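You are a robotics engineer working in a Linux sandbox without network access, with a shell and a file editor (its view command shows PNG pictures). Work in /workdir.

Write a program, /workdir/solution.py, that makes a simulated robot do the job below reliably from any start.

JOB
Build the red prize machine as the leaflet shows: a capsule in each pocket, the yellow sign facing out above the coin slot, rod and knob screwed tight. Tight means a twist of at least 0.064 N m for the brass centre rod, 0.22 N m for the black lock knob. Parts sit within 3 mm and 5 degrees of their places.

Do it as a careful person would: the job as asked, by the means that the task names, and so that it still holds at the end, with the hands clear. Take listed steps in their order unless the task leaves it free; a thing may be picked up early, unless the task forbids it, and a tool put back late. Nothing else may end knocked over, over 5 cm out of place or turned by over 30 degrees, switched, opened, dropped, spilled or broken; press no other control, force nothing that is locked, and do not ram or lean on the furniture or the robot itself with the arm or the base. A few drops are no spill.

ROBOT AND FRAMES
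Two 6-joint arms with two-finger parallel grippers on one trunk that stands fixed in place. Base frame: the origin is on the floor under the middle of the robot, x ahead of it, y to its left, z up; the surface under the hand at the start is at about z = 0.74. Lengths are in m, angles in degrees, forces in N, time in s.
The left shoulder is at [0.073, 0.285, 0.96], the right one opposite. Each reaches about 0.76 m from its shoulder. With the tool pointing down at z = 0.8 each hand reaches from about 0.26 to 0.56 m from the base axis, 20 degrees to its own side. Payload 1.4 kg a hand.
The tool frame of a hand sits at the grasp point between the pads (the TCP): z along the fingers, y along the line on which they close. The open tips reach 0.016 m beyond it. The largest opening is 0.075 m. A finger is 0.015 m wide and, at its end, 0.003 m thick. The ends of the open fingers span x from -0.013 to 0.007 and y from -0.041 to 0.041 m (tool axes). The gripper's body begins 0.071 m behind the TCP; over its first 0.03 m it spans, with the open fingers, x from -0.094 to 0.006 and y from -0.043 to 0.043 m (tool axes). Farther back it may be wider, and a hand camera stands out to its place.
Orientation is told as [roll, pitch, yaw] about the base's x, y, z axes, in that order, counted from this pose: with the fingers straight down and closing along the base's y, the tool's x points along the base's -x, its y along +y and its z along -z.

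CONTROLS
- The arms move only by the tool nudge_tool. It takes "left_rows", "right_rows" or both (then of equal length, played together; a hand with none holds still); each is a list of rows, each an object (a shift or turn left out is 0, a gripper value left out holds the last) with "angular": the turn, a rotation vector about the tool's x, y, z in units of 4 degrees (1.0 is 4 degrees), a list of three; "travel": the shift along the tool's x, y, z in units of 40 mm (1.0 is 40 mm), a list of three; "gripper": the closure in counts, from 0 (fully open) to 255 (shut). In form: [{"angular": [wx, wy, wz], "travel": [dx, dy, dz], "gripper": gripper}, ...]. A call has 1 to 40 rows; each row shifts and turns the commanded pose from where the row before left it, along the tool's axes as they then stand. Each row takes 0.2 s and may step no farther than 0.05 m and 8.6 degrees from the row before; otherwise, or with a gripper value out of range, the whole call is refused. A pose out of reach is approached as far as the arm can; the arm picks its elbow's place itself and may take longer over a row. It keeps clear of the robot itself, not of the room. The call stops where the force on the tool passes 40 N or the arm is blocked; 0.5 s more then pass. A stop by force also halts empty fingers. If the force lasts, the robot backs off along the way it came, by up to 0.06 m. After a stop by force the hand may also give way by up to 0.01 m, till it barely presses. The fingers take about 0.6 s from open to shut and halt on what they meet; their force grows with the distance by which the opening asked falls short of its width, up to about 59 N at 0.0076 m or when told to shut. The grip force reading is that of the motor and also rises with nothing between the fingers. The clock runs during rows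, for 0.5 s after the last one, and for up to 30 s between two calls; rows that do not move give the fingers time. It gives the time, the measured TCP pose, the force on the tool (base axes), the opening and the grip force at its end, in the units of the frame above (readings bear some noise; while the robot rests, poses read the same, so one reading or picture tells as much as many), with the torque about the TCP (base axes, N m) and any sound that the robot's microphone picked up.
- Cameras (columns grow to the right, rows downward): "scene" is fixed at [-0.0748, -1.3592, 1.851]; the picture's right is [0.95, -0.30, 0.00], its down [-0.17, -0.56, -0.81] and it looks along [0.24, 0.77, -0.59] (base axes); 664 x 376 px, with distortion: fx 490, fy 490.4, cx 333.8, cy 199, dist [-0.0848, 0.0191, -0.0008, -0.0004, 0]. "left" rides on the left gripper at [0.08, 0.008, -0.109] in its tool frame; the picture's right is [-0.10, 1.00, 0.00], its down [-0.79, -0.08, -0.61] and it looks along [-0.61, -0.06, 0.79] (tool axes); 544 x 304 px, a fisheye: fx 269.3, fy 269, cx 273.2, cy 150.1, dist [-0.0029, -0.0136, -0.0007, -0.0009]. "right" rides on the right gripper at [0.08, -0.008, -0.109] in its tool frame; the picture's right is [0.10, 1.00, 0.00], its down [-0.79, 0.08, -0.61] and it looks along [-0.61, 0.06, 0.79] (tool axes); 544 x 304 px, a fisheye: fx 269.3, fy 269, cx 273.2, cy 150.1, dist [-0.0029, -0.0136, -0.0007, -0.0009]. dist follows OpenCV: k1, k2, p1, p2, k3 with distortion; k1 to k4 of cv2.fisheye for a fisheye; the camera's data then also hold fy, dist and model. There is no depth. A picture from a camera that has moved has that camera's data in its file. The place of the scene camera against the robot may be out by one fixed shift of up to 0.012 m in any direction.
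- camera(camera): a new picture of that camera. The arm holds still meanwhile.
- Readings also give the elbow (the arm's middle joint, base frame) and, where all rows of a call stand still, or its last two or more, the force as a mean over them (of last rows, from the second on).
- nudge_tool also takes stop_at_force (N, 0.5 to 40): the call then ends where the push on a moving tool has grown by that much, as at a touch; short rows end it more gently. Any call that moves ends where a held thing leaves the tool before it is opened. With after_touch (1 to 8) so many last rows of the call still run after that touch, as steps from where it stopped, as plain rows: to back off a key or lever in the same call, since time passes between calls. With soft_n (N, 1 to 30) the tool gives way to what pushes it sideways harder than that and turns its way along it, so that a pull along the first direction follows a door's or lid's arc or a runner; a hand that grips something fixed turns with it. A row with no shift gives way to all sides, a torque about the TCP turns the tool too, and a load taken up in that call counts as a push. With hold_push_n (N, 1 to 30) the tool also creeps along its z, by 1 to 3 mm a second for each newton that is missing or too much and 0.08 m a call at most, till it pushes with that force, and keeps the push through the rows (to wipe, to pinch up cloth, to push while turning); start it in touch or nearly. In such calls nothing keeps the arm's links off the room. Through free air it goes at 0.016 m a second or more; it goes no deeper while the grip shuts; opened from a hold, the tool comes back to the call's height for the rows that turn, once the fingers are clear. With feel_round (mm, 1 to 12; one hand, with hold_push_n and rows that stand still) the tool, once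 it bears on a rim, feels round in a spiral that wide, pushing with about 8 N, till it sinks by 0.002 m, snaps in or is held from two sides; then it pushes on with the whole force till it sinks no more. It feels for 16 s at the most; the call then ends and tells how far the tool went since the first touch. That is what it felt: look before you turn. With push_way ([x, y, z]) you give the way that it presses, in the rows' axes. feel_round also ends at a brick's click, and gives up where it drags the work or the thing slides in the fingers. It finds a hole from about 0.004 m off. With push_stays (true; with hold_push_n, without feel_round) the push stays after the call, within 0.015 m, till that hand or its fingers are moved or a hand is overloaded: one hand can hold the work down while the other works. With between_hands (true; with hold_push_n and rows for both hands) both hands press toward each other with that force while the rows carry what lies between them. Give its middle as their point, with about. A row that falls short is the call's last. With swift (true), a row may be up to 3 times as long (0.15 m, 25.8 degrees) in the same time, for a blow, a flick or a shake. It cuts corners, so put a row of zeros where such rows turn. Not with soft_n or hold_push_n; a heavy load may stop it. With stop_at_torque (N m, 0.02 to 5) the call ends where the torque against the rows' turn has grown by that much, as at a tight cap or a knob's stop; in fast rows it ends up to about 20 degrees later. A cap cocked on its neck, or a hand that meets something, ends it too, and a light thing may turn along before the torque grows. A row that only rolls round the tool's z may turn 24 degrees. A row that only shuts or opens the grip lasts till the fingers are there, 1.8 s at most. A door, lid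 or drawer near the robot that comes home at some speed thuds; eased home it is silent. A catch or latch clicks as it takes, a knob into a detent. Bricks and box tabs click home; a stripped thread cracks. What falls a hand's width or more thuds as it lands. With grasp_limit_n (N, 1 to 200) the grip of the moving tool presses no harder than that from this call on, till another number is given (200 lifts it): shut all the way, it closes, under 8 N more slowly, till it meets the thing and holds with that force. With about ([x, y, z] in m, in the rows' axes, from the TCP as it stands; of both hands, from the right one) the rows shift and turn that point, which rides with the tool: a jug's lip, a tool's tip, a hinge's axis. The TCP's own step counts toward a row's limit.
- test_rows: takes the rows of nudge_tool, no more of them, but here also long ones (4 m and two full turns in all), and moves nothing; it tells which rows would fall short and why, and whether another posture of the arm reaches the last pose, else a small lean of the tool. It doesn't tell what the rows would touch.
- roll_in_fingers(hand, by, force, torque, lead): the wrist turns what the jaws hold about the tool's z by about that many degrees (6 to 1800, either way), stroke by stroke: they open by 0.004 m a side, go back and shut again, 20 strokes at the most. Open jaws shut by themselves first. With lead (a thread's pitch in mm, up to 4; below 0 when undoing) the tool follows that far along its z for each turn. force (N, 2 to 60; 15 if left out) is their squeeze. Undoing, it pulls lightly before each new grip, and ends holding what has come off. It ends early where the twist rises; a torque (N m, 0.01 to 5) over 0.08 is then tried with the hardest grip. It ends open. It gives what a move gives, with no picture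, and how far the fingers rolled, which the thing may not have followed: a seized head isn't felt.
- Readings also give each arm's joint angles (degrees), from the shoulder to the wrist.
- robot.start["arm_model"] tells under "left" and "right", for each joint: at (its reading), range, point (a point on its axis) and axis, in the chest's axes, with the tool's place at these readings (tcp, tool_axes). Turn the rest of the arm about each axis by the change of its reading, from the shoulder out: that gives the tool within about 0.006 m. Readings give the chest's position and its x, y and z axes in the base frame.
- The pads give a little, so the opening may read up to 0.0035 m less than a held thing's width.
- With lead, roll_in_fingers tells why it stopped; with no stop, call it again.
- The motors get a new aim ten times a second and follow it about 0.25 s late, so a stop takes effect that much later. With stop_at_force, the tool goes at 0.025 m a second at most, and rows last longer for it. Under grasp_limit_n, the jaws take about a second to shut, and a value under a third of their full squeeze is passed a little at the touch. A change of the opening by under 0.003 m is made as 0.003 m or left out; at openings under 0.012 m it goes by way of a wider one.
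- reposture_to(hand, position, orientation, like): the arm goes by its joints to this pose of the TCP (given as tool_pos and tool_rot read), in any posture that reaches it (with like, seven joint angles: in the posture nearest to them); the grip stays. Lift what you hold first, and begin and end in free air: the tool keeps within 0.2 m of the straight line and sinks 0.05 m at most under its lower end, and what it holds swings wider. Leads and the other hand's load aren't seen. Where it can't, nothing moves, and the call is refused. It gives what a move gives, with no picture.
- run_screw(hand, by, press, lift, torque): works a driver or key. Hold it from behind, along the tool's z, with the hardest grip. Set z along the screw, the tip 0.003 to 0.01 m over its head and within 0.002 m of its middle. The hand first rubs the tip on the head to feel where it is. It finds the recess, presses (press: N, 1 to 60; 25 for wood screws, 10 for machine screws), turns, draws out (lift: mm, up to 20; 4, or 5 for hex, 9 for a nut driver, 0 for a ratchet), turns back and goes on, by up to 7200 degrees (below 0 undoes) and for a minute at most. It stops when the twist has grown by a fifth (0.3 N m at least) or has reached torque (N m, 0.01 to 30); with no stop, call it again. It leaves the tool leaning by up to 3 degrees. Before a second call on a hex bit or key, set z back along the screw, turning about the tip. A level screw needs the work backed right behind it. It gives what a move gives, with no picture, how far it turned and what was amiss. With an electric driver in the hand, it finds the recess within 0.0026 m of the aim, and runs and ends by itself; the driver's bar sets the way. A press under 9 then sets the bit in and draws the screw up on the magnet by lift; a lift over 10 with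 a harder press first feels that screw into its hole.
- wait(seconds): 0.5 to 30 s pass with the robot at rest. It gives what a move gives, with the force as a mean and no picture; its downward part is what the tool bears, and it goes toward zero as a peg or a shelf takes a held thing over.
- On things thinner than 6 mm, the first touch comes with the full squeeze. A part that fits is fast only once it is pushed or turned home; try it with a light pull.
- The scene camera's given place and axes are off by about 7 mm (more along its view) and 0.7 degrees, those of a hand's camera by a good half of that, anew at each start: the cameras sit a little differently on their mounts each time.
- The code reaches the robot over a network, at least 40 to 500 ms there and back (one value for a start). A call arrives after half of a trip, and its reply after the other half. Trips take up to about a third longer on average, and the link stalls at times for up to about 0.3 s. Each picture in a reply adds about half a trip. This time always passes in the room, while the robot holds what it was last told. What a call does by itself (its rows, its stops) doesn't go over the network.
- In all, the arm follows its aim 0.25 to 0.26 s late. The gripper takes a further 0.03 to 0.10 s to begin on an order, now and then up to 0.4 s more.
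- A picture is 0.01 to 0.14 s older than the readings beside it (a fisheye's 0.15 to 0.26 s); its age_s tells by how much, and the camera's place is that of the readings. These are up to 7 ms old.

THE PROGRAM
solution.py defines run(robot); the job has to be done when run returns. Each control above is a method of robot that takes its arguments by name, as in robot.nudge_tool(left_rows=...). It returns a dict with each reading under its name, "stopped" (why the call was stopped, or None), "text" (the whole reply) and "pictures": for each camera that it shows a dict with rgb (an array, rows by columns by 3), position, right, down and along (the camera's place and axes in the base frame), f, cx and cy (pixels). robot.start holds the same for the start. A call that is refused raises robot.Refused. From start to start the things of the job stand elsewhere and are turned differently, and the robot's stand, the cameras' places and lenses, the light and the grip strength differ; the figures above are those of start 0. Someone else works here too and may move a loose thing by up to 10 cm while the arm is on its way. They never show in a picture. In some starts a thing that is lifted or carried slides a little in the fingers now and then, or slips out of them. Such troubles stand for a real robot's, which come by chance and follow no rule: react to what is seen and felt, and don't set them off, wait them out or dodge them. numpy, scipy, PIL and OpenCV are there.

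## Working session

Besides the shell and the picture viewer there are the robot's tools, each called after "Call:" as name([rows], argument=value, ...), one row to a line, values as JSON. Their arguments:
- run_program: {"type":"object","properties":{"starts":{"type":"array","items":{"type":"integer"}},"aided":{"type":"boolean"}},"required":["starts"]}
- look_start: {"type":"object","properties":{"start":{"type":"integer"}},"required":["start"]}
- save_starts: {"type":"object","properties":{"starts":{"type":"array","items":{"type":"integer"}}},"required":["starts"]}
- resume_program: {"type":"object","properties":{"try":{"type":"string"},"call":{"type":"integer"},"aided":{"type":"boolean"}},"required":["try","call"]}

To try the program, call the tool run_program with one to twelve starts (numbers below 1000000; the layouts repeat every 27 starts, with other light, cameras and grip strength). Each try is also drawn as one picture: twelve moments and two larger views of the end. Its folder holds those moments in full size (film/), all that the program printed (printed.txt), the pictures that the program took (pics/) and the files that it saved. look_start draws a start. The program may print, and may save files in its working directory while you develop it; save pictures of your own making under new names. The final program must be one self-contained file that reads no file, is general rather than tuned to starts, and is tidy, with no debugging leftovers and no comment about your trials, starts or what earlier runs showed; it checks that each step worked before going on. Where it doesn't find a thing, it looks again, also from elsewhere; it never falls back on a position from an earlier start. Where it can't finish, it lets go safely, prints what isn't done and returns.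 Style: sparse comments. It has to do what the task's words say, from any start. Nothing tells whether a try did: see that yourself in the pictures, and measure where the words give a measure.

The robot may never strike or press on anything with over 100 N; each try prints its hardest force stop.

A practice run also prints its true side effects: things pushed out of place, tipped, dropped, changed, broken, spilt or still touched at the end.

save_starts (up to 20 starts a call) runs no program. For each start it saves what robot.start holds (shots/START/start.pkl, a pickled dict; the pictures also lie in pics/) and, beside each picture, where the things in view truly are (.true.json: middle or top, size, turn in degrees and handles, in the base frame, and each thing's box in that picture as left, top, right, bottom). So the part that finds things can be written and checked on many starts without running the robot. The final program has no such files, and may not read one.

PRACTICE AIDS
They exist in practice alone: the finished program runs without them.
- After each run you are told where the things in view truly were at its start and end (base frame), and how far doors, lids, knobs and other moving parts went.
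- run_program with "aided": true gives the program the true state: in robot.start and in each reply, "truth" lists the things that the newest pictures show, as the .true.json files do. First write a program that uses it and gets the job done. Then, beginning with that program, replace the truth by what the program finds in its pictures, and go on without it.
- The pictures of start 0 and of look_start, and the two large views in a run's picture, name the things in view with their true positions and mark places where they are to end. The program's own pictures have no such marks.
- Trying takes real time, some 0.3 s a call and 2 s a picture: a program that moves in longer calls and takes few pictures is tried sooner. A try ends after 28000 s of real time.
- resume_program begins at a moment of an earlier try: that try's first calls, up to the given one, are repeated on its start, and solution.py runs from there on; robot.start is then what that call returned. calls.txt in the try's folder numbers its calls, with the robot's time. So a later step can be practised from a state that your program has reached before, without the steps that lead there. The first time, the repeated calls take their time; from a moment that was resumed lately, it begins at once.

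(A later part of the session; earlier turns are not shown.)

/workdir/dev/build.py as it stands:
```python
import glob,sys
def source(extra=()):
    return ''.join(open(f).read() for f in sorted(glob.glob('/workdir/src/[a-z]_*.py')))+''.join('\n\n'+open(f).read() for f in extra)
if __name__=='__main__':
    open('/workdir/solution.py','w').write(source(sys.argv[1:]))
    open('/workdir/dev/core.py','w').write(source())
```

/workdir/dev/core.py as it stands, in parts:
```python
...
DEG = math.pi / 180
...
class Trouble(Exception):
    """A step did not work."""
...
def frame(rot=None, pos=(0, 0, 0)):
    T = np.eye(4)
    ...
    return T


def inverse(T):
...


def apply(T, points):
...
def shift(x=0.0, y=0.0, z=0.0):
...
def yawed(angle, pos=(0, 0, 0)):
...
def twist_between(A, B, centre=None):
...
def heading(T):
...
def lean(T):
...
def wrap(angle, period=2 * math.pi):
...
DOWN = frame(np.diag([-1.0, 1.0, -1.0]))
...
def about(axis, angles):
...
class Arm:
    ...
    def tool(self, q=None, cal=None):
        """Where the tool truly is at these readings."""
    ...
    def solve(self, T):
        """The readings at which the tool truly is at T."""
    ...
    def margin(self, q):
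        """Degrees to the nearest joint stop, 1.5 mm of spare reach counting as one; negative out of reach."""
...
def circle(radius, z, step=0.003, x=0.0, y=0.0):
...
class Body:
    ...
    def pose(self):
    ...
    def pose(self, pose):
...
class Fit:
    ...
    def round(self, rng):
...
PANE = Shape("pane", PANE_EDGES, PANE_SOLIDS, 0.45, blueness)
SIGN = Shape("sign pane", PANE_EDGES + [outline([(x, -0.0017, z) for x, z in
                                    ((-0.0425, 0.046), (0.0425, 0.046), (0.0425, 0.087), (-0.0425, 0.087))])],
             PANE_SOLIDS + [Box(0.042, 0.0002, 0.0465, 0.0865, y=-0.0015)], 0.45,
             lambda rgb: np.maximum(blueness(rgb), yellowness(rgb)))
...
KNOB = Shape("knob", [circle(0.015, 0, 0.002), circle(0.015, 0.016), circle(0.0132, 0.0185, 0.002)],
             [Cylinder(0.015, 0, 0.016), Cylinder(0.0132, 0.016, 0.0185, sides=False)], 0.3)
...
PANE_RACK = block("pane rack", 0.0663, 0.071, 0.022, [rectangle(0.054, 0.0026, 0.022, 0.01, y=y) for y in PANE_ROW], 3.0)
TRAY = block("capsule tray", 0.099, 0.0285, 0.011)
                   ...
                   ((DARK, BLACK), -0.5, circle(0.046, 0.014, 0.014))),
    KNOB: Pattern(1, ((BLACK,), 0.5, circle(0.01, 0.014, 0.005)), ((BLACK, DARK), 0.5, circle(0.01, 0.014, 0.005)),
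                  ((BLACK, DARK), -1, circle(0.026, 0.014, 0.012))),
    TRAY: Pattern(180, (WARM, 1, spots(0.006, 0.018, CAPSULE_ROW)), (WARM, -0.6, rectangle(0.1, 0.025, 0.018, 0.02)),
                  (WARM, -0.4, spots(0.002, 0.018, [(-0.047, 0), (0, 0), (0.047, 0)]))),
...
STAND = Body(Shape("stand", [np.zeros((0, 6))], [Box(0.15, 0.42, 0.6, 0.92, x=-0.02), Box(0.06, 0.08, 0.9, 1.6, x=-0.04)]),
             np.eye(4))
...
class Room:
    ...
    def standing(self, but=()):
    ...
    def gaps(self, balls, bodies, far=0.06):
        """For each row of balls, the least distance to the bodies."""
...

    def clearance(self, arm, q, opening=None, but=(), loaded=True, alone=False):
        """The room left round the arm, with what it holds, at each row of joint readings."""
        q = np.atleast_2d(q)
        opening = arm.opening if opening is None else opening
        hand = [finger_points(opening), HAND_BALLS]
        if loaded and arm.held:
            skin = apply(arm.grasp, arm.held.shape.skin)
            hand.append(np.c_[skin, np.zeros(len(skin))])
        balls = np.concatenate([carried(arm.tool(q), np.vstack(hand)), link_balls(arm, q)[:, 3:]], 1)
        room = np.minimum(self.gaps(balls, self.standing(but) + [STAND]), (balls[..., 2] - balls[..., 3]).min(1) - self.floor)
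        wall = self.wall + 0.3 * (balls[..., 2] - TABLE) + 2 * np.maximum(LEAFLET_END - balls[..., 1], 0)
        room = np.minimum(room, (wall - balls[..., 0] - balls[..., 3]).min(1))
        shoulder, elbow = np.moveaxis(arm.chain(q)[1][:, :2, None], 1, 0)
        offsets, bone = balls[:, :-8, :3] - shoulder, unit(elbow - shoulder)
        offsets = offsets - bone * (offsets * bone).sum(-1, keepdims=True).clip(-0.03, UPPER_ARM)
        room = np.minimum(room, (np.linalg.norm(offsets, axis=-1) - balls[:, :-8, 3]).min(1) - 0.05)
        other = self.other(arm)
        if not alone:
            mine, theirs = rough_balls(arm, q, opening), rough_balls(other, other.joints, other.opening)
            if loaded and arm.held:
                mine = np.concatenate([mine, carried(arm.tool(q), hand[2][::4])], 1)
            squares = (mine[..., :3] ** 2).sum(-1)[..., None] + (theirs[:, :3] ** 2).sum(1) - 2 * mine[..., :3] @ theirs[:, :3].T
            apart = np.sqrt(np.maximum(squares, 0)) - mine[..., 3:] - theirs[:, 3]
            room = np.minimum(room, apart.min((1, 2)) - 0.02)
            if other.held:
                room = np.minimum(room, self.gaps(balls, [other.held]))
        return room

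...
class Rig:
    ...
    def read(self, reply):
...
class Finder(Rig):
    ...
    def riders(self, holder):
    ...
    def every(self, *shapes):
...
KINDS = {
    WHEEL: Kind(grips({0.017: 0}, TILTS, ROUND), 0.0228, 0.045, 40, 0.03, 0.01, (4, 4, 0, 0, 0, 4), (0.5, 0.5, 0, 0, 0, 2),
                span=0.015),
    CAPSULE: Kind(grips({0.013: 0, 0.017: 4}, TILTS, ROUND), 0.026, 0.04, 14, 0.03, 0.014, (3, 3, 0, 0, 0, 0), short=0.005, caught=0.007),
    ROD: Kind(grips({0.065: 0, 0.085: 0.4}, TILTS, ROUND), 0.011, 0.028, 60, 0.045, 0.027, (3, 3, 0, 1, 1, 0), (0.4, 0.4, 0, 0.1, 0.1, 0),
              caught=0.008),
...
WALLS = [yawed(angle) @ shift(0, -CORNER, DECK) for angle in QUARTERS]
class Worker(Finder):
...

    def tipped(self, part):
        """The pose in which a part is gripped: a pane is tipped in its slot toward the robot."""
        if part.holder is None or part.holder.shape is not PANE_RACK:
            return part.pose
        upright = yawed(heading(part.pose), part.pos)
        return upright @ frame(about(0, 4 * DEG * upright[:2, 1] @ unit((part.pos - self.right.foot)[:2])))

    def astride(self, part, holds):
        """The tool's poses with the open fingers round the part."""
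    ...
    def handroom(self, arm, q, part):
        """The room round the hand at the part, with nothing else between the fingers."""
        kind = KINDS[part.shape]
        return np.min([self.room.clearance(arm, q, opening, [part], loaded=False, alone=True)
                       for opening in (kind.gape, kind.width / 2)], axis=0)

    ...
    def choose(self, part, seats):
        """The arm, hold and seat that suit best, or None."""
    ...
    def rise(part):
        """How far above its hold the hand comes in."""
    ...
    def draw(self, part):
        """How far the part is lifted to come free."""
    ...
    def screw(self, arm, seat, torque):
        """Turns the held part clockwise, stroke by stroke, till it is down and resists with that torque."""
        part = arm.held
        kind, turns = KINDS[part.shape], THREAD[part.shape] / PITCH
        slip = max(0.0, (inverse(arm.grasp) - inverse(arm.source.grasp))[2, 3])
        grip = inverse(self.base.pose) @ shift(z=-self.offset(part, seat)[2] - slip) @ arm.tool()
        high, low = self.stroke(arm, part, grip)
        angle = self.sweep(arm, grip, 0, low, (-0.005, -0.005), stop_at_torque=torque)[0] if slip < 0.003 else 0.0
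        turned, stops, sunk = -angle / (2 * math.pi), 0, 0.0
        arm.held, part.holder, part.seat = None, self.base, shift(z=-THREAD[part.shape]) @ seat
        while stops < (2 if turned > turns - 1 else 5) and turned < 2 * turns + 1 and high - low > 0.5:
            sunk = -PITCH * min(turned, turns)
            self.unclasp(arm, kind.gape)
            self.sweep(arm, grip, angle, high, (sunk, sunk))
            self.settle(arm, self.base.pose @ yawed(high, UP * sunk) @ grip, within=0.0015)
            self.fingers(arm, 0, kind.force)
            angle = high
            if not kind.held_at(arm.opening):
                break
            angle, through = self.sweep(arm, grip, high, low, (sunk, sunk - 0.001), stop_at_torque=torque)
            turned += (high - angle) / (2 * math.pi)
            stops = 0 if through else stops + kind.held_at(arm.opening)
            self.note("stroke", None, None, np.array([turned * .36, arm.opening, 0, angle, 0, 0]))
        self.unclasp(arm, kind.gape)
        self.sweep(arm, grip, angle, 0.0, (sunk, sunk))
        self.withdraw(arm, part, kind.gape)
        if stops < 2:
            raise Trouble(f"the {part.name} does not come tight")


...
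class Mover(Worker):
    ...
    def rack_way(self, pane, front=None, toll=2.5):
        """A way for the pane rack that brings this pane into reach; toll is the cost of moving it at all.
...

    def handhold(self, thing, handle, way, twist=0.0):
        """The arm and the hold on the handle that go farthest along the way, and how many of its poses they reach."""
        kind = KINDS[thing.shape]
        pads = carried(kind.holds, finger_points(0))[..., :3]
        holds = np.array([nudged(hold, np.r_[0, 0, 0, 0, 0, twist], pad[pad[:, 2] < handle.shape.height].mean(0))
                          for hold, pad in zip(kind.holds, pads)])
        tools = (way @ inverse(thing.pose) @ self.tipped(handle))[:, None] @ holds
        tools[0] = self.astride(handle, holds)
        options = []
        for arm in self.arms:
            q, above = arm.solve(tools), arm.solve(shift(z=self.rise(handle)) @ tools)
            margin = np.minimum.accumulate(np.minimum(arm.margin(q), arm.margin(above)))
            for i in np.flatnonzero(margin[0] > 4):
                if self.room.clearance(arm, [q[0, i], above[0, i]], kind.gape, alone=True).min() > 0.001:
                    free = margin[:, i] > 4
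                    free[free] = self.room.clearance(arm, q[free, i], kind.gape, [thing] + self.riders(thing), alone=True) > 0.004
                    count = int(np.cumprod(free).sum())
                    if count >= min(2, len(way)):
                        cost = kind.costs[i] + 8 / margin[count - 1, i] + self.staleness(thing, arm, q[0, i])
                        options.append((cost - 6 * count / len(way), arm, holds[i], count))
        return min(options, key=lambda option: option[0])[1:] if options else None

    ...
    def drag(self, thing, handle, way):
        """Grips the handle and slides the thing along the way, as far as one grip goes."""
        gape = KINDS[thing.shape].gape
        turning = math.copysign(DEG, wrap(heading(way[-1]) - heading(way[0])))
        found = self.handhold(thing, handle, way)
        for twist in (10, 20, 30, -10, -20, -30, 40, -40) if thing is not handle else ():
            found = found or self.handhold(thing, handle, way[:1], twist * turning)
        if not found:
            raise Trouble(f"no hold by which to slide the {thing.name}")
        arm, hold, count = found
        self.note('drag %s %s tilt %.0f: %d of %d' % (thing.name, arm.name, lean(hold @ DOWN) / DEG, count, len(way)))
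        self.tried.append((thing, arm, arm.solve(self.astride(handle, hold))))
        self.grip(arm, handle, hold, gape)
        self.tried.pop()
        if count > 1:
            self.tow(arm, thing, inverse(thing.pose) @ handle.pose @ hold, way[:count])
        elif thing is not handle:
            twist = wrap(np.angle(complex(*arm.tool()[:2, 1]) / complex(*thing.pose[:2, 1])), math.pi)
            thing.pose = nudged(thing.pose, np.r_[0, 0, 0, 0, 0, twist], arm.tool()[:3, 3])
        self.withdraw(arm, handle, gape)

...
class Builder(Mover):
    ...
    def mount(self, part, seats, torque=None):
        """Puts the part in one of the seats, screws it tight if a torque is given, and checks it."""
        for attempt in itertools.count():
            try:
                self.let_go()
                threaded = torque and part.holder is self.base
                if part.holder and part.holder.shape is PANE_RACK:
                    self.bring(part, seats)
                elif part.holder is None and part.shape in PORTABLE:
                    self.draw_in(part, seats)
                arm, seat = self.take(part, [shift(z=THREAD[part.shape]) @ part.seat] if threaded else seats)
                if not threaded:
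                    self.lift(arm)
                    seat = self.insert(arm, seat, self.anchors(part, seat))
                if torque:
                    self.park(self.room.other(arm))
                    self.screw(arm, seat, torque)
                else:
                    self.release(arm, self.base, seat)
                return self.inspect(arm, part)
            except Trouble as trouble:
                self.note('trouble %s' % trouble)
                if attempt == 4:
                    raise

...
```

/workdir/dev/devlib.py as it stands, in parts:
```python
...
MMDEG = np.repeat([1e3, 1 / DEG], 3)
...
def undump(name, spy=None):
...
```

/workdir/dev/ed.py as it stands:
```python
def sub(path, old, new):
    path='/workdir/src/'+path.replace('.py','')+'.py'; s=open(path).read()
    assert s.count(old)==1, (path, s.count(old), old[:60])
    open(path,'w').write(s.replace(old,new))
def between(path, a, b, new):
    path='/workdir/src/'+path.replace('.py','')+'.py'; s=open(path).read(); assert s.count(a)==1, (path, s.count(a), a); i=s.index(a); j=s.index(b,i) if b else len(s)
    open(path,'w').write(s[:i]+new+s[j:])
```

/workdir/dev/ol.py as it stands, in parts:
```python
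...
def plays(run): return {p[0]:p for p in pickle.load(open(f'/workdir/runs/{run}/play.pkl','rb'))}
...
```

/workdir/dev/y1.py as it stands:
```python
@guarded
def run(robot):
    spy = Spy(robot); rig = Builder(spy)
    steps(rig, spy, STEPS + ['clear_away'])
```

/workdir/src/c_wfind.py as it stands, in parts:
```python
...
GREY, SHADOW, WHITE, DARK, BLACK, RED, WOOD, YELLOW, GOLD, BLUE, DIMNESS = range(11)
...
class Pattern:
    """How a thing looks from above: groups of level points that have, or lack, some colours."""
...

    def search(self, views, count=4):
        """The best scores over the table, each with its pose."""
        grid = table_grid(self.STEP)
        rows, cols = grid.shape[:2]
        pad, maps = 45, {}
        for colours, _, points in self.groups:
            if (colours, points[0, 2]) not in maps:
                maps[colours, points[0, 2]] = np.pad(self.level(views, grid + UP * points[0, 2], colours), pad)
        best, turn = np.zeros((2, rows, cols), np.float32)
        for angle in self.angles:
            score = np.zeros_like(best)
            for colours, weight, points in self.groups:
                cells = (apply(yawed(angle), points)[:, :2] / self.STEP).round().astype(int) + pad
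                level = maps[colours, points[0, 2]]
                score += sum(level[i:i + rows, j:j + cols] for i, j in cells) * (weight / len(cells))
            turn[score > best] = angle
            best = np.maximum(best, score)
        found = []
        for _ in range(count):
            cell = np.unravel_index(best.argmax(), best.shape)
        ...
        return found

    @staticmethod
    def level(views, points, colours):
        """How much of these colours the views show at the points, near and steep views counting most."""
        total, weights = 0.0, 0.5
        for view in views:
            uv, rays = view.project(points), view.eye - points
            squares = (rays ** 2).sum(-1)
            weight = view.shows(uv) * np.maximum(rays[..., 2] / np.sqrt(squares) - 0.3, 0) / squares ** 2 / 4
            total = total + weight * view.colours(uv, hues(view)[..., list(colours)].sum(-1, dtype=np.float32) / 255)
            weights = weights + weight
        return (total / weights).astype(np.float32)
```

```bash
cd /workdir && cat > /tmp/e.py <<'E'
exec(open('/workdir/dev/ed.py').read())
between('d_parts','    KNOB: Pattern(1,','    TRAY: Pattern','''    KNOB: Pattern(1, ((DIMNESS,), 1.5, circle(0.009, 0.014, 0.005)), ((BLACK, DARK), 0.2, circle(0.009, 0.014, 0.005)),
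                  ((DIMNESS,), -1.5, circle(0.024, 0.014, 0.012)), ((RED, WHITE, WOOD), -0.3, circle(0.024, 0.014, 0.012))),
''')
sub('c_wfind','def search(self, views, count=4):','def search(self, views, count=7):')
E
python3 /tmp/e.py; awk '/ck posts/{f=1} f' runs/034_start120/log.txt | awk '/ tug /{printf "%s/%s/%s ", $3,$4,$8; t=1; next} {if(t)print ""; t=0; print}' | cut -c1-330 | head -90
```

```text
[ck posts call 631 t=1486 cpu=54]
#634 holder pane rack 0.87/193
#634 confirm sign pane 0.78/156 err -1.6 2.3 -0.0 tilt 3
#634 drag pane rack right tilt 70: 1 of 11
#638 holder pane rack 0.00/0
#638 confirm sign pane 0.72/105 err -0.5 -0.4 -0.1 tilt 3
#648 holder pane rack 0.85/168
#648 confirm sign pane 0.86/172 err -0.1 1.4 -0.1 tilt 6
#648 drag pane rack right tilt 40: 1 of 11
#651 holder pane rack 0.66/49
#651 confirm sign pane 0.82/114 err -0.2 2.6 -0.2 tilt 6
#661 holder pane rack 0.75/196
#661 confirm sign pane 0.86/96 err -2.0 0.1 0.0 tilt 6
#661 drag pane rack right tilt 40: 10 of 10
#664 holder pane rack 0.76/52
#664 confirm sign pane 0.97/93 err -2.1 -0.5 0.1 tilt 6
0.54/4.5/1.8 0.55/5.6/1.9 0.54/6.4/1.9 0.52/6.5/1.6 0.52/6.3/1.1 0.53/5.5/1.8 0.55/5.2/1.5 0.54/6.2/2.2 0.55/5.7/1.4 0.55/6.1/1.6 0.56/5.4/2.5 0.56/6.2/1.8 0.53/6.8/1.1 0.51/6.8/1.9 0.52/5.6/1.7 0.53/5.7/1.8 0.55/5.4/1.4 0.55/5.8/1.6 0.58/5.0/1.7 0.60/5.0/1.6 0.63/4.9/1.8 0.64/5.5/2.1 0.65/5.8/1.7 
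#696 holder pane rack 0.81/175
#696 confirm sign pane 0.86/95 err -0.0 0.4 0.0 tilt 6
#696 drag pane rack right tilt 30: 2 of 2
#699 holder pane rack 0.72/97
#699 confirm sign pane 0.99/109 err -0.5 1.6 0.1 tilt 6
0.48/6.9/-0.8 0.50/5.0/-1.9 
#711 holder pane rack 0.67/142
#711 confirm sign pane 0.72/145 err 0.4 1.5 0.0 tilt 6
#713 holder pane rack 0.52/92
#713 confirm pane 0.78/107 err -1.4 1.8 -0.1 tilt 6
#715 holder pane rack 0.64/152
#715 confirm pane 0.78/108 err -0.2 1.3 -0.1 tilt 6
#715 trouble no hold on the pane brings it to its place
#717 holder pane rack 0.83/143
#717 confirm sign pane 0.79/157 err 0.6 1.9 -0.0 tilt 6
#717 drag pane rack right tilt 30: 2 of 2
#720 holder pane rack 0.69/84
#720 confirm sign pane 0.81/67 err -0.9 3.9 0.0 tilt 6
0.53/4.6/-1.9 0.56/5.0/-1.1 
#731 holder pane rack 0.73/164
#731 confirm sign pane 0.77/155 err -0.1 2.0 0.0 tilt 2
#731 drag pane rack right tilt 30: 2 of 2
#734 holder pane rack 0.69/88
#734 confirm sign pane 0.97/81 err -1.0 2.2 0.0 tilt 2
0.47/7.2/-0.6 0.51/4.4/-1.9 
#745 holder pane rack 0.84/184
#745 confirm sign pane 0.80/160 err -1.5 0.4 -0.0 tilt 0
#745 drag pane rack right tilt 30: 2 of 2
#748 holder pane rack 0.72/93
#748 confirm sign pane 1.00/85 err -1.7 1.3 -0.0 tilt 0
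0.52/5.3/-0.2 0.53/5.6/-0.1 
#759 holder pane rack 0.72/144
#759 confirm sign pane 0.78/157 err -2.8 0.6 0.0 tilt 6
#761 holder pane rack 0.67/146
#761 confirm pane 0.74/103 err -3.2 0.4 -0.1 tilt 6
#761 trouble no hold on the pane brings it to its place
#763 holder pane rack 0.86/115
#763 confirm sign pane 0.83/88 err -3.1 1.3 -0.0 tilt 6
#763 drag pane rack right tilt 30: 2 of 2
#766 holder pane rack 0.69/81
#766 confirm sign pane 0.90/77 err -2.1 4.6 0.1 tilt 6
0.56/3.7/-1.8 0.60/4.2/-1.6 0.69/2.4/-1.8 0.74/4.1/-1.2 
#779 holder pane rack 0.70/165
#779 confirm sign pane 0.77/154 err -1.6 0.8 0.0 tilt 1
#781 holder pane rack 0.77/146
#781 confirm pane 0.66/90 err -0.5 0.9 0.0 tilt 6
#781 trouble no hold on the pane brings it to its place
#783 holder pane rack 0.70/163
#783 confirm sign pane 0.87/174 err -0.3 1.6 0.0 tilt 1
#783 drag pane rack right tilt 30: 2 of 2
#786 holder pane rack 0.69/86
#786 confirm sign pane 0.98/82 err -0.3 1.6 0.0 tilt 1
0.49/6.2/-1.4 0.51/5.5/-1.2 
#797 holder pane rack 0.81/196
#797 confirm sign pane 0.87/97 err -0.3 1.7 -0.0 tilt 0
#797 drag pane rack right tilt 30: 3 of 3
#800 holder pane rack 0.69/84
#800 confirm sign pane 1.00/83 err -0.7 2.0 -0.0 tilt 0
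0.45/7.8/-0.5 0.45/6.0/-0.2 0.43/7.0/-1.3 
#812 holder pane rack 0.69/147
#812 confirm sign pane 0.77/153 err -2.3 1.8 -0.0 tilt 6
#812 drag pane rack right tilt 30: 3 of 3
#815 holder pane rack 0.67/83
#815 confirm sign pane 0.97/82 err -2.3 1.5 0.1 tilt 6
0.52/5.1/-1.5 0.53/5.6/-1.7 0.57/4.5/-1.8 0.55/6.8/-1.5 
#829 holder pane rack 0.83/207
#829 confirm sign pane 0.74/149 err -2.0 1.0 -0.0 tilt 0
#829 drag pane rack right tilt 30: 3 of 3
#832 holder pane rack 0.68/84
#832 confirm sign pane 0.99/81 err -1.2 1.8 -0.0 tilt 0
0.51/5.8/-0.9 0.49/6.6/-0.7 0.48/6.2/-1.7 
#844 holder pane rack 0.69/146
#844 confirm sign pane 0.71/141 err 0.3 1.6 -0.0 tilt 6
```

```bash
cd /workdir && cat dev/rk.py | head -20; cat > /tmp/p1.py <<'E'
exec(open('/workdir/dev/ol.py').read())
n,r=undump('/workdir/runs/034_start120/ck_posts.pkl'); P=plays('034_start120')
rack=r.every(PANE_RACK)[0]; sign=r.every(SIGN)[0]; pane=r.every(PANE)[-1]
f=lambda T:'(%d,%d,%d)'%(T[0,3]*1e3,T[1,3]*1e3,heading(T)/DEG)
print([(b.name,f(b.pose)) for b in r.room.bodies if b.holder is None],r.room.wall,r.room.bounds)
way=r.rack_way(pane,r.base.pose@WALLS[0],0); print([f(T) for T in way])
for t in (0,10,20,30,40,-10,-20,-30,-40):
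    h=r.handhold(rack,sign,way[:1],t*DEG); print(t,h and (round(lean(h[1]@DOWN)/DEG),h[1][:3,3]*1e3,h[0].margin(h[0].solve(r.astride(sign,h[1])))))
for i in list(range(638,646))+list(range(652,659))+list(range(665,694,4)):
    if i in P: T=r.right.tool(P[i][4]); print(i,T[:3,3]*1e3,'%.0f'%(math.atan2(T[1,1],T[0,1])/DEG),P[i][7])
E
python3 /tmp/p1.py; python3 dev/mont.py /tmp/a.png 3 0.45 runs/034_start120/f0{634,648,661,696,711,759}_holder.jpg
```

```text
exec(open('/workdir/dev/insp.py').read())
def rack_cases(tags,ck='posts',name='pane rack'):
    for d in sorted(sum((glob.glob(f'/workdir/runs/{t}*') for t in tags),[])):
        run=d.split('/')[-1]
        if not os.path.exists(d+f'/ck_{ck}.pkl'): continue
        n0,rig=undump(d+f'/ck_{ck}.pkl'); P=plays(run)
        ns=[]
        for l in open(d+'/log.txt'):
            w=l.split()
            if l.startswith('#') and int(w[0][1:])>n0:
                if w[1] in('tug','slip') : break
                if w[1]=='confirm' and {'pane rack':'pane','post rack':'rod','capsule tray':'capsule'}[name] in w[2:4]: ns.append(int(w[0][1:]))
        thing=[b for b in rig.room.bodies if b.name==name][0]
        yield run,rig,thing,[(n,oview(rig,run,n,P)) for n in ns[:2]]
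def state(rig): return {b:b.seat for b in rig.room.bodies}
def reset(rig,st,v):
    for b,s in st.items(): b.seat=s
    v.pose=v.arm.tool(v.joints)@v.arm.lens()
[('base', '(501,-115,78)'), ('lid', '(700,235,58)'), ('knob', '(458,-522,0)'), ('capsule tray', '(519,115,101)'), ('post rack', '(471,-299,-99)'), ('pane rack', '(714,-290,-85)')] 0.826331968936479 (array([ 0.4 , -0.57]), array([0.83, 0.36]))
['(714,-290,-85)', '(704,-290,-80)', '(694,-300,-75)', '(684,-310,-70)', '(674,-320,-65)', '(664,-330,-60)', '(654,-340,-55)', '(644,-350,-50)', '(634,-360,-45)', '(624,-370,-40)', '(614,-370,-35)']
0 None
10 None
20 (70, array([20.01, -0.03, 97.05]), np.float64(15.33191792242899))
30 (50, array([ 20.59,  -2.21, 100.65]), np.float64(17.34769901583935))
40 None
-10 None
-20 None
-30 (60, array([-0.74, -2.76, 99.06]), np.float64(12.320109607405973))
-40 (60, array([38.71, -3.54, 99.06]), np.float64(24.682122749093136))
639 [ 661.49 -315.78  844.02] 25 0.0281
640 [ 652.84 -317.07  838.11] 25 0.0281
641 [ 653.01 -316.14  840.01] 25 0.0281
642 [ 654.35 -316.13  843.3 ] 25 0.0281
643 [ 655.19 -316.33  845.2 ] 25 0.0019
644 [ 655.29 -316.62  846.6 ] 25 0.0019
645 [ 655.29 -316.72  846.31] 25 0.0281
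652 [ 654.8  -318.38  844.11] 46 0.0281
653 [ 659.22 -317.1   842.51] 46 0.0281
654 [ 657.59 -316.99  840.01] 45 0.0281
655 [ 657.91 -316.74  836.95] 45 0.0281
656 [ 660.06 -316.78  837.99] 45 0.0022
657 [ 660.35 -316.98  839.2 ] 45 0.0022
658 [ 660.45 -317.38  839.19] 45 0.0281
665 [ 659.82 -318.96  845.1 ] 46 0.0281
669 [ 657.88 -317.79  835.01] 46 0.0019
673 [ 646.31 -337.44  835.79] 50 0.0019
677 [ 640.7  -357.21  835.49] 55 0.0019
681 [ 632.59 -375.23  835.79] 63 0.0019
685 [ 625.42 -390.58  835.47] 70 0.0022
689 [ 621.36 -404.14  835.02] 78 0.0019
693 [ 618.09 -410.37  835.07] 81 0.0281
```

View /tmp/a.png

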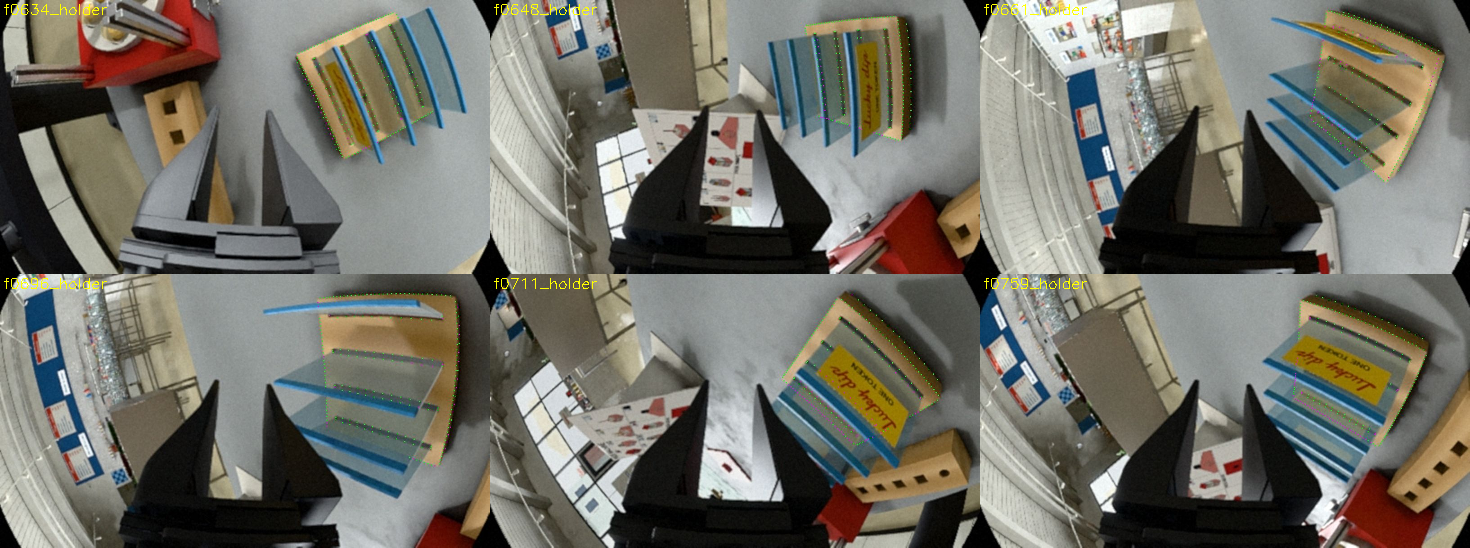

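```bash
cd /workdir && cat dev/g4.py; cat > /tmp/p2.py <<'E'
exec(open('/workdir/dev/ol.py').read())
n,r=undump('/workdir/runs/034_start120/ck_posts.pkl')
rack=r.every(PANE_RACK)[0]; sign=r.every(SIGN)[0]; pane=r.every(PANE)[-1]; arm=r.right; kind=KINDS[PANE]
rack.pose=yawed(-3*DEG,(.611,-.352,.74))
seats = [wall @ yawed(a) for wall in WALLS[1:] for a in (0, math.pi)]
for tilts in ((0,0,0,0),(6,6,6,6),(-6,-6,-6,6),(0,0,0,6)):
    for p,t in zip(r.riders(rack),tilts): p.seat=p.slot@frame(about(0,t*DEG))
    c=r.choose(pane,seats); print(tilts,c and round(lean(c[1]@DOWN)/DEG))
    tools=r.astride(pane,kind.holds); q=arm.solve(tools); m=np.min([arm.margin(arm.solve(shift(z=z)@tools)) for z in (0,r.draw(pane),r.rise(pane))],0)
    i=np.flatnonzero(m>3); print(np.sort(r.handroom(arm,q[i],pane)*1e3)[::-1][:12])
E
python3 /tmp/p2.py
```

```text
exec(open('/workdir/dev/lay.py').read().split("if __name__")[0])
ims=[]
def tl(c): return '--' if c is None else '%d'%round(lean(c[1]@DOWN)/DEG)
def flop(r,rack):
    for b in r.riders(rack):
        s=np.sign(rack.pose[:2,1]@(rack.pos-r.right.foot)[:2]); b.seat=b.slot@frame(about(0,-6*DEG*s))
def haul(r,rack,sign,pane,seats,out):
    for k in range(8):
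        w=r.rack_way(pane,r.base.pose@WALLS[0],(2.5+.5*k)*bool(r.choose(pane,seats)))
        if len(w)==1: break
        h=r.handhold(rack,sign,w)
        if h: rack.pose=nudged(w[h[2]-1],RNG.normal(0,1,6)*[.002,.002,0,0,0,1.5*DEG]); out.append('[%s %d/%d]'%(tl(h),h[2],len(w)))
        else:
            turning = math.copysign(DEG, wrap(heading(w[-1]) - heading(w[0])))
            for t in (10,20,30,-10,-20,-30,40,-40):
                h=r.handhold(rack,sign,w[:1],t*turning)
                if h: rack.pose=nudged(rack.pose,np.r_[0,0,0,0,0,t*turning*.8],(sign.pose@h[1])[:3,3]); out.append('[%s tw%d]'%(tl(h),t)); break
            else: out.append('NOHOLD'); return
        flop(r,rack)
    d=twist_between(r.home,rack.pose)*MMDEG
    if k: out.append('(%.0fmm %.0f)'%(np.hypot(*d[:2]),d[5]))
RNG=np.random.default_rng(0)
for n in (map(int,sys.argv[1:]) if sys.argv[1:] else range(27)):
    r=Fake(n); P=r.P; rack=P['grack'][0]; home=rack.pose; t=time.time(); old=[Body(BASE,r.base.pose),Body(PANE_RACK,home)]; sign=P['sign'][0]
    for b in old: b.name='new'
    for b in r.riders(rack): b.slot=b.seat
    r.home=home; b0=r.base.pose; wb=r.base_way(0); hb=r.handhold(r.base,r.base,wb); r.base.pose=wb[-1]; e=twist_between(b0,wb[-1])*MMDEG; t=time.time()-t
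    block=[b.name for b in r.room.bodies if b.shape in PORTABLE and min(b.distance(apply(T,BASE.foot)+UP*.005).min() for T in wb)<.008]
    out=[]
    for b in P['wheel']+P['lid']*('lid' in block)+P['knob']*('knob' in block): r.room.bodies.remove(b)
    for b in P['capsule']: out.append(tl(r.choose(b,[yawed(b,(POCKET,0,DECK)) for b in ANY_WAY]))); r.room.bodies.remove(b)
    out.append('r'+tl(r.choose(P['rod'][0],[yawed(a, UP * (DECK + 0.0095)) for a in ANY_WAY]))); r.room.bodies.remove(P['rod'][0])
    for b,(x,y) in zip(P['post'],CORNERS):
        c=r.choose(b,[yawed(a,(x,y,DECK-.024)) for a in QUARTERS]); out.append(tl(c)); b.holder=r.base; b.seat=shift(x,y,DECK-.024)
    out.append('|'); free=[1,2,3]
    for b in P['plain'][::-1]:
        seats=[WALLS[i]@yawed(a) for i in free for a in (0,math.pi)]
        if len(free)==3 or not r.choose(b,seats): haul(r,rack,sign,b,seats,out)
        if len(free)==3: ims.append(draw(r,n,old))
        c=r.choose(b,seats); out.append(tl(c))
        if c: b.holder=r.base; b.seat=c[2]; free=[i for i in free if np.linalg.norm(WALLS[i][:3,3]-c[2][:3,3])>.01]
        else: r.room.bodies.remove(b); free=free[1:]
    haul(r,rack,sign,sign,WALLS[:1],out)
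    out.append('s'+tl(r.choose(sign,WALLS[:1])))
    print(n,'base %.0fmm %.0f'%(np.hypot(*e[:2]),e[5]),'r %.2f %.2f'%tuple(np.linalg.norm((r.base.pos-a.foot)[:2]) for a in r.arms),'[%s %s %d/%d]'%(hb[0].name[0],tl(hb),hb[2],len(wb)) if hb else 'NOHOLD',*block,*out,flush=True)
ims+=[np.full((250,350,3),255,np.uint8)]*(-len(ims)%5)
cv2.imwrite('/tmp/lay.png',np.vstack([np.hstack(ims[i:i+5]) for i in range(0,len(ims),5)]))
(0, 0, 0, 0) 30
[16.51 15.82 15.82 14.9  14.9  12.89 12.55 12.55 11.91 11.91 10.67 10.67]
(6, 6, 6, 6) 30
[16.76 16.03 16.03 15.17 15.17 14.04 13.17 13.17 12.92 12.92 11.75 11.75]
(-6, -6, -6, 6) None
[-0.83 -0.83 -0.84 -1.01 -1.01 -1.07 -1.08 -1.12 -1.12 -1.17 -1.17 -1.19]
(0, 0, 0, 6) 30
[6.32 6.31 6.31 5.32 5.3  5.3  4.48 4.48 3.67 3.67 2.38 2.38]
```

```bash
cd /workdir && cat > /tmp/k1.py <<'E'
exec(open('/workdir/dev/ol.py').read())
n,r=undump('/workdir/runs/034_start110/ck_knob.pkl'); P=plays('034_start110'); arm=r.right
for i in range(967,985):
    if i in P:
        p=P[i]; T=arm.tool(p[4]); print(i,apply(inverse(r.base.pose),T[:3,3])*1e3,twist_between(arm.tool(p[2]),T)*MMDEG,p[5],p[7])
E
python3 /tmp/k1.py; sed -n 968,982p runs/034_start110/calls.txt | tr '\n' ' '
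```

```text
967 [  1.7    1.5  234.02] [-0.26  1.13  1.74  0.35 -0.39  1.15] [2.3, 1.8, 1.5] 0.0288
968 [  0.79   0.85 234.7 ] [ 0.44 -1.03  0.69  0.17 -0.18  0.33] [3.3, 3.7, 1.9] 0.0288
969 [  0.55   1.99 233.82] [-0.73 -1.01 -0.2   0.06 -0.06  0.05] [1.1, 0.0, -0.9] 0.0497
970 [  1.13   3.68 234.17] [-1.06 -1.27  1.44 -0.09 -0.52 -0.35] [-2.1, -0.7, -0.9] 0.0497
971 [  2.29   3.1  233.35] [-0.24 -0.26  0.62  0.06 -0.35  0.11] [0.7, -0.3, 0.1] 0.0497
972 [  1.85   1.79 232.95] [ 0.94 -0.97  0.22  0.09 -0.44 -0.15] [2.0, 0.5, -0.2] 0.0288
973 [  0.42   1.32 232.23] [-0.36 -0.15  0.5   0.42 -0.02  0.31] [-1.9, -1.7, 0.3] 0.0288
974 [  0.87   1.03 232.61] [ 0.38  0.38  0.38  0.11 -0.12  0.39] [0.0, 1.9, 0.7] 0.029
975 [  0.81   0.91 232.61] [ 0.48  0.29  0.38  0.11 -0.13  0.19] [0.9, 0.7, -0.7] 0.0499
976 [  1.64   3.68 232.86] [-0.95 -0.78  0.68 -0.06 -0.33 -0.35] [-2.0, -0.3, -0.7] 0.0499
977 [  1.69   2.97 231.25] [-0.25 -0.88 -0.92 -0.03 -0.13 -0.14] [-0.1, -0.5, 0.3] 0.0499
978 [  1.81   2.8  229.95] [-0.06 -0.79 -2.22  0.03 -0.28 -0.14] [0.8, 0.6, 0.6] 0.0334
979 [  1.67   2.48 229.95] [ 0.29 -0.21  0.    0.06 -0.16 -0.11] [1.4, 0.3, 2.5] 0.0334
980 [  1.07   3.77 228.55] [-1.1  -0.51 -1.39 -0.09  0.23 -0.04] [0.7, 0.0, 0.2] 0.0504
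981 [  1.82   2.33 230.93] [-0.42 -0.95 -1.24  0.5   0.32  0.16] [1.7, 0.6, 0.3] 0.0504
982 [ -0.35   2.4  229.04] [-0.54 -2.11 -1.89  0.05  0.17 -0.09] [2.1, 1.4, 1.3] 0.0504
983 [  0.07   3.3  228.83] [-1.32 -1.51 -2.1   0.07  0.24 -0.04] [0.6, 0.0, 0.8] 0.0504
984 [ -1.01   3.35 257.54] [-0.27 -1.04  0.26  0.03 -0.27 -0.06] [-0.7, -0.8, -0.2] 0.0504
968 2541.9 s nudge_tool 969 2543.2 s nudge_tool 970 2548.2 s nudge_tool 971 2552.7 s nudge_tool 972 2554.9 s nudge_tool 973 2560.0 s nudge_tool 974 2561.2 s nudge_tool 975 2562.5 s nudge_tool 976 2567.5 s nudge_tool 977 2572.1 s nudge_tool 978 2573.8 s nudge_tool 979 2574.9 s nudge_tool 980 2576.1 s nudge_tool 981 2578.0 s nudge_tool 982 2579.2 s nudge_tool 
```

```bash
cd /workdir && cat > /tmp/e.py <<'E'
exec(open('/workdir/dev/ed.py').read())
sub('h_work','''        slip = max(0.0, (inverse(arm.grasp) - inverse(arm.source.grasp))[2, 3])
''','''        slip = (inverse(arm.grasp) - arm.source.hold)[2, 3]
''')
sub('e_room','''    def clearance(self, arm, q, opening=None, but=(), loaded=True, alone=False):
        """The room left round the arm, with what it holds, at each row of joint readings."""''','''    def clearance(self, arm, q, opening=None, but=(), loaded=True, alone=False, yielding=()):
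        """The room left round the arm, with what it holds, at each row of joint readings."""''')
sub('e_room','''        room = np.minimum(self.gaps(balls, self.standing(but) + [STAND]), (balls[..., 2] - balls[..., 3]).min(1) - self.floor)
''','''        room = np.minimum(self.gaps(balls, self.standing([*but, *yielding]) + [STAND]), self.gaps(balls, yielding) + 0.005)
        room = np.minimum(room, (balls[..., 2] - balls[..., 3]).min(1) - self.floor)
''')
sub('h_work','''    def tipped(self, part):
        """The pose in which a part is gripped: a pane is tipped in its slot toward the robot."""
        if part.holder is None or part.holder.shape is not PANE_RACK:
            return part.pose
''','''    @staticmethod
    def racked(part):
        return part.holder is not None and part.holder.shape is PANE_RACK

    def neighbours(self, part):
        """The panes beside this one in the rack, which a finger may tip out of its way."""
        return [pane for pane in self.riders(part.holder) if pane is not part and self.racked(pane)]

    def tipped(self, part):
        """The pose in which a part is gripped: a pane is tipped in its slot toward the robot."""
        if not self.racked(part):
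            return part.pose
''')
sub('h_work','''[part], loaded=False, alone=True)
''','''[part], loaded=False, alone=True, yielding=self.neighbours(part))
''')
sub('j_job','''                if part.holder and part.holder.shape is PANE_RACK:''','''                if self.racked(part):''')
sub('i_move','''    def handhold(self, thing, handle, way, twist=0.0):''','''    def handhold(self, thing, handle, way, gape, twist=0.0):''')
sub('i_move','''                if self.room.clearance(arm, [q[0, i], above[0, i]], kind.gape, alone=True).min() > 0.001:''',
'''                if self.room.clearance(arm, [q[0, i], above[0, i]], gape, alone=True, yielding=yielding).min() > 0.001:''')
sub('i_move','''self.room.clearance(arm, q[free, i], kind.gape, [thing]''','''self.room.clearance(arm, q[free, i], gape, [thing]''')
sub('i_move','''        tools[0] = self.astride(handle, holds)
        options = []
''','''        tools[0] = self.astride(handle, holds)
        options, yielding = [], self.neighbours(handle) * (gape < kind.gape)
''')
between('i_move','''        gape = KINDS[thing.shape].gape
        turning''','''        arm, hold, count = found''','''        wide, narrow = KINDS[thing.shape].gape, KINDS[handle.shape].gape
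        turning = math.copysign(DEG, wrap(heading(way[-1]) - heading(way[0])))
        twists = (10, 20, 30, -10, -20, -30, 40, -40) * (thing is not handle)
        for gape, twist in [(wide, 0), (narrow, 0)] + [(wide, twist) for twist in twists]:
            found = self.handhold(thing, handle, way[:1] if twist else way, gape, twist * turning)
            if found:
                break
        else:
            raise Trouble(f"no hold by which to slide the {thing.name}")
''')
E
python3 /tmp/e.py; python3 dev/build.py; sed -i 's/r.handhold(rack,sign,w)/r.handhold(rack,sign,w,.028) or r.handhold(rack,sign,w,.018)/; s/r.handhold(rack,sign,w\[:1\],t\*turning)/r.handhold(rack,sign,w[:1],.028,t*turning)/; s/r.handhold(r.base,r.base,wb)/r.handhold(r.base,r.base,wb,.042)/' dev/g4.py; python3 /tmp/p2.py; time python3 dev/g4.py 12 13 5 8 11
```

```text
(0, 0, 0, 0) 30
[21.51 20.82 20.82 19.9  19.9  17.89 17.55 17.55 16.91 16.91 15.67 15.67]
(6, 6, 6, 6) 30
[21.76 21.03 21.03 20.17 20.17 19.04 18.17 18.17 17.92 17.92 16.75 16.75]
(-6, -6, -6, 6) 30
[4.17 4.17 4.16 3.99 3.99 3.88 3.88 3.83 3.83 3.81 3.71 3.71]
(0, 0, 0, 6) 30
[11.32 11.31 11.31 10.32 10.3  10.3   9.48  9.48  8.67  8.67  7.38  7.38]
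12 base 196mm -10 r 0.60 0.47 [r 50 14/14] wheel 40 40 40 30 r20 20 20 40 20 | [70 tw20] [60 tw10] [50 tw10] [50 10/10] (124mm 78) 30 30 40 [40 10/12] [50 3/3] (34mm 22) s60
13 base 150mm 0 r 0.52 0.40 [r 30 11/11] 20 20 20 20 r20 10 10 20 10 | [70 7/11] [30 9/9] (101mm 71) 30 30 30 [40 11/11] (40mm 21) s40
5 base 197mm 10 r 0.51 0.40 [r 30 14/14] wheel 20 20 20 20 r20 10 20 20 10 | [50 tw10] [60 11/11] (109mm 60) 30 20 30 [30 9/9] (36mm 23) s30
8 base 208mm 0 r 0.48 0.45 [l 30 14/14] knob 20 20 20 20 r20 20 20 40 20 | [60 tw10] [70 11/11] (129mm 59) 30 30 40 [40 8/8] (39mm 23) s40
11 base 242mm -100 r 0.50 0.40 [r 50 4/22] wheel 20 20 20 20 r20 10 10 20 10 | [20 tw10] [50 12/12] (116mm -58) 20 20 30 [20 14/16] [10 4/4] (37mm 24) s30
real	1m0.455s
user	0m56.472s
sys	0m3.952s
```

```bash
cd /workdir && python3 dev/build.py dev/devlib.py dev/y1.py && rm -rf dev/src_035 && cp -r src dev/src_035 && cp dev/core.py dev/core035.py && python3 -c "import ast;ast.parse(open('solution.py').read())"
```

```text
(no output)
```

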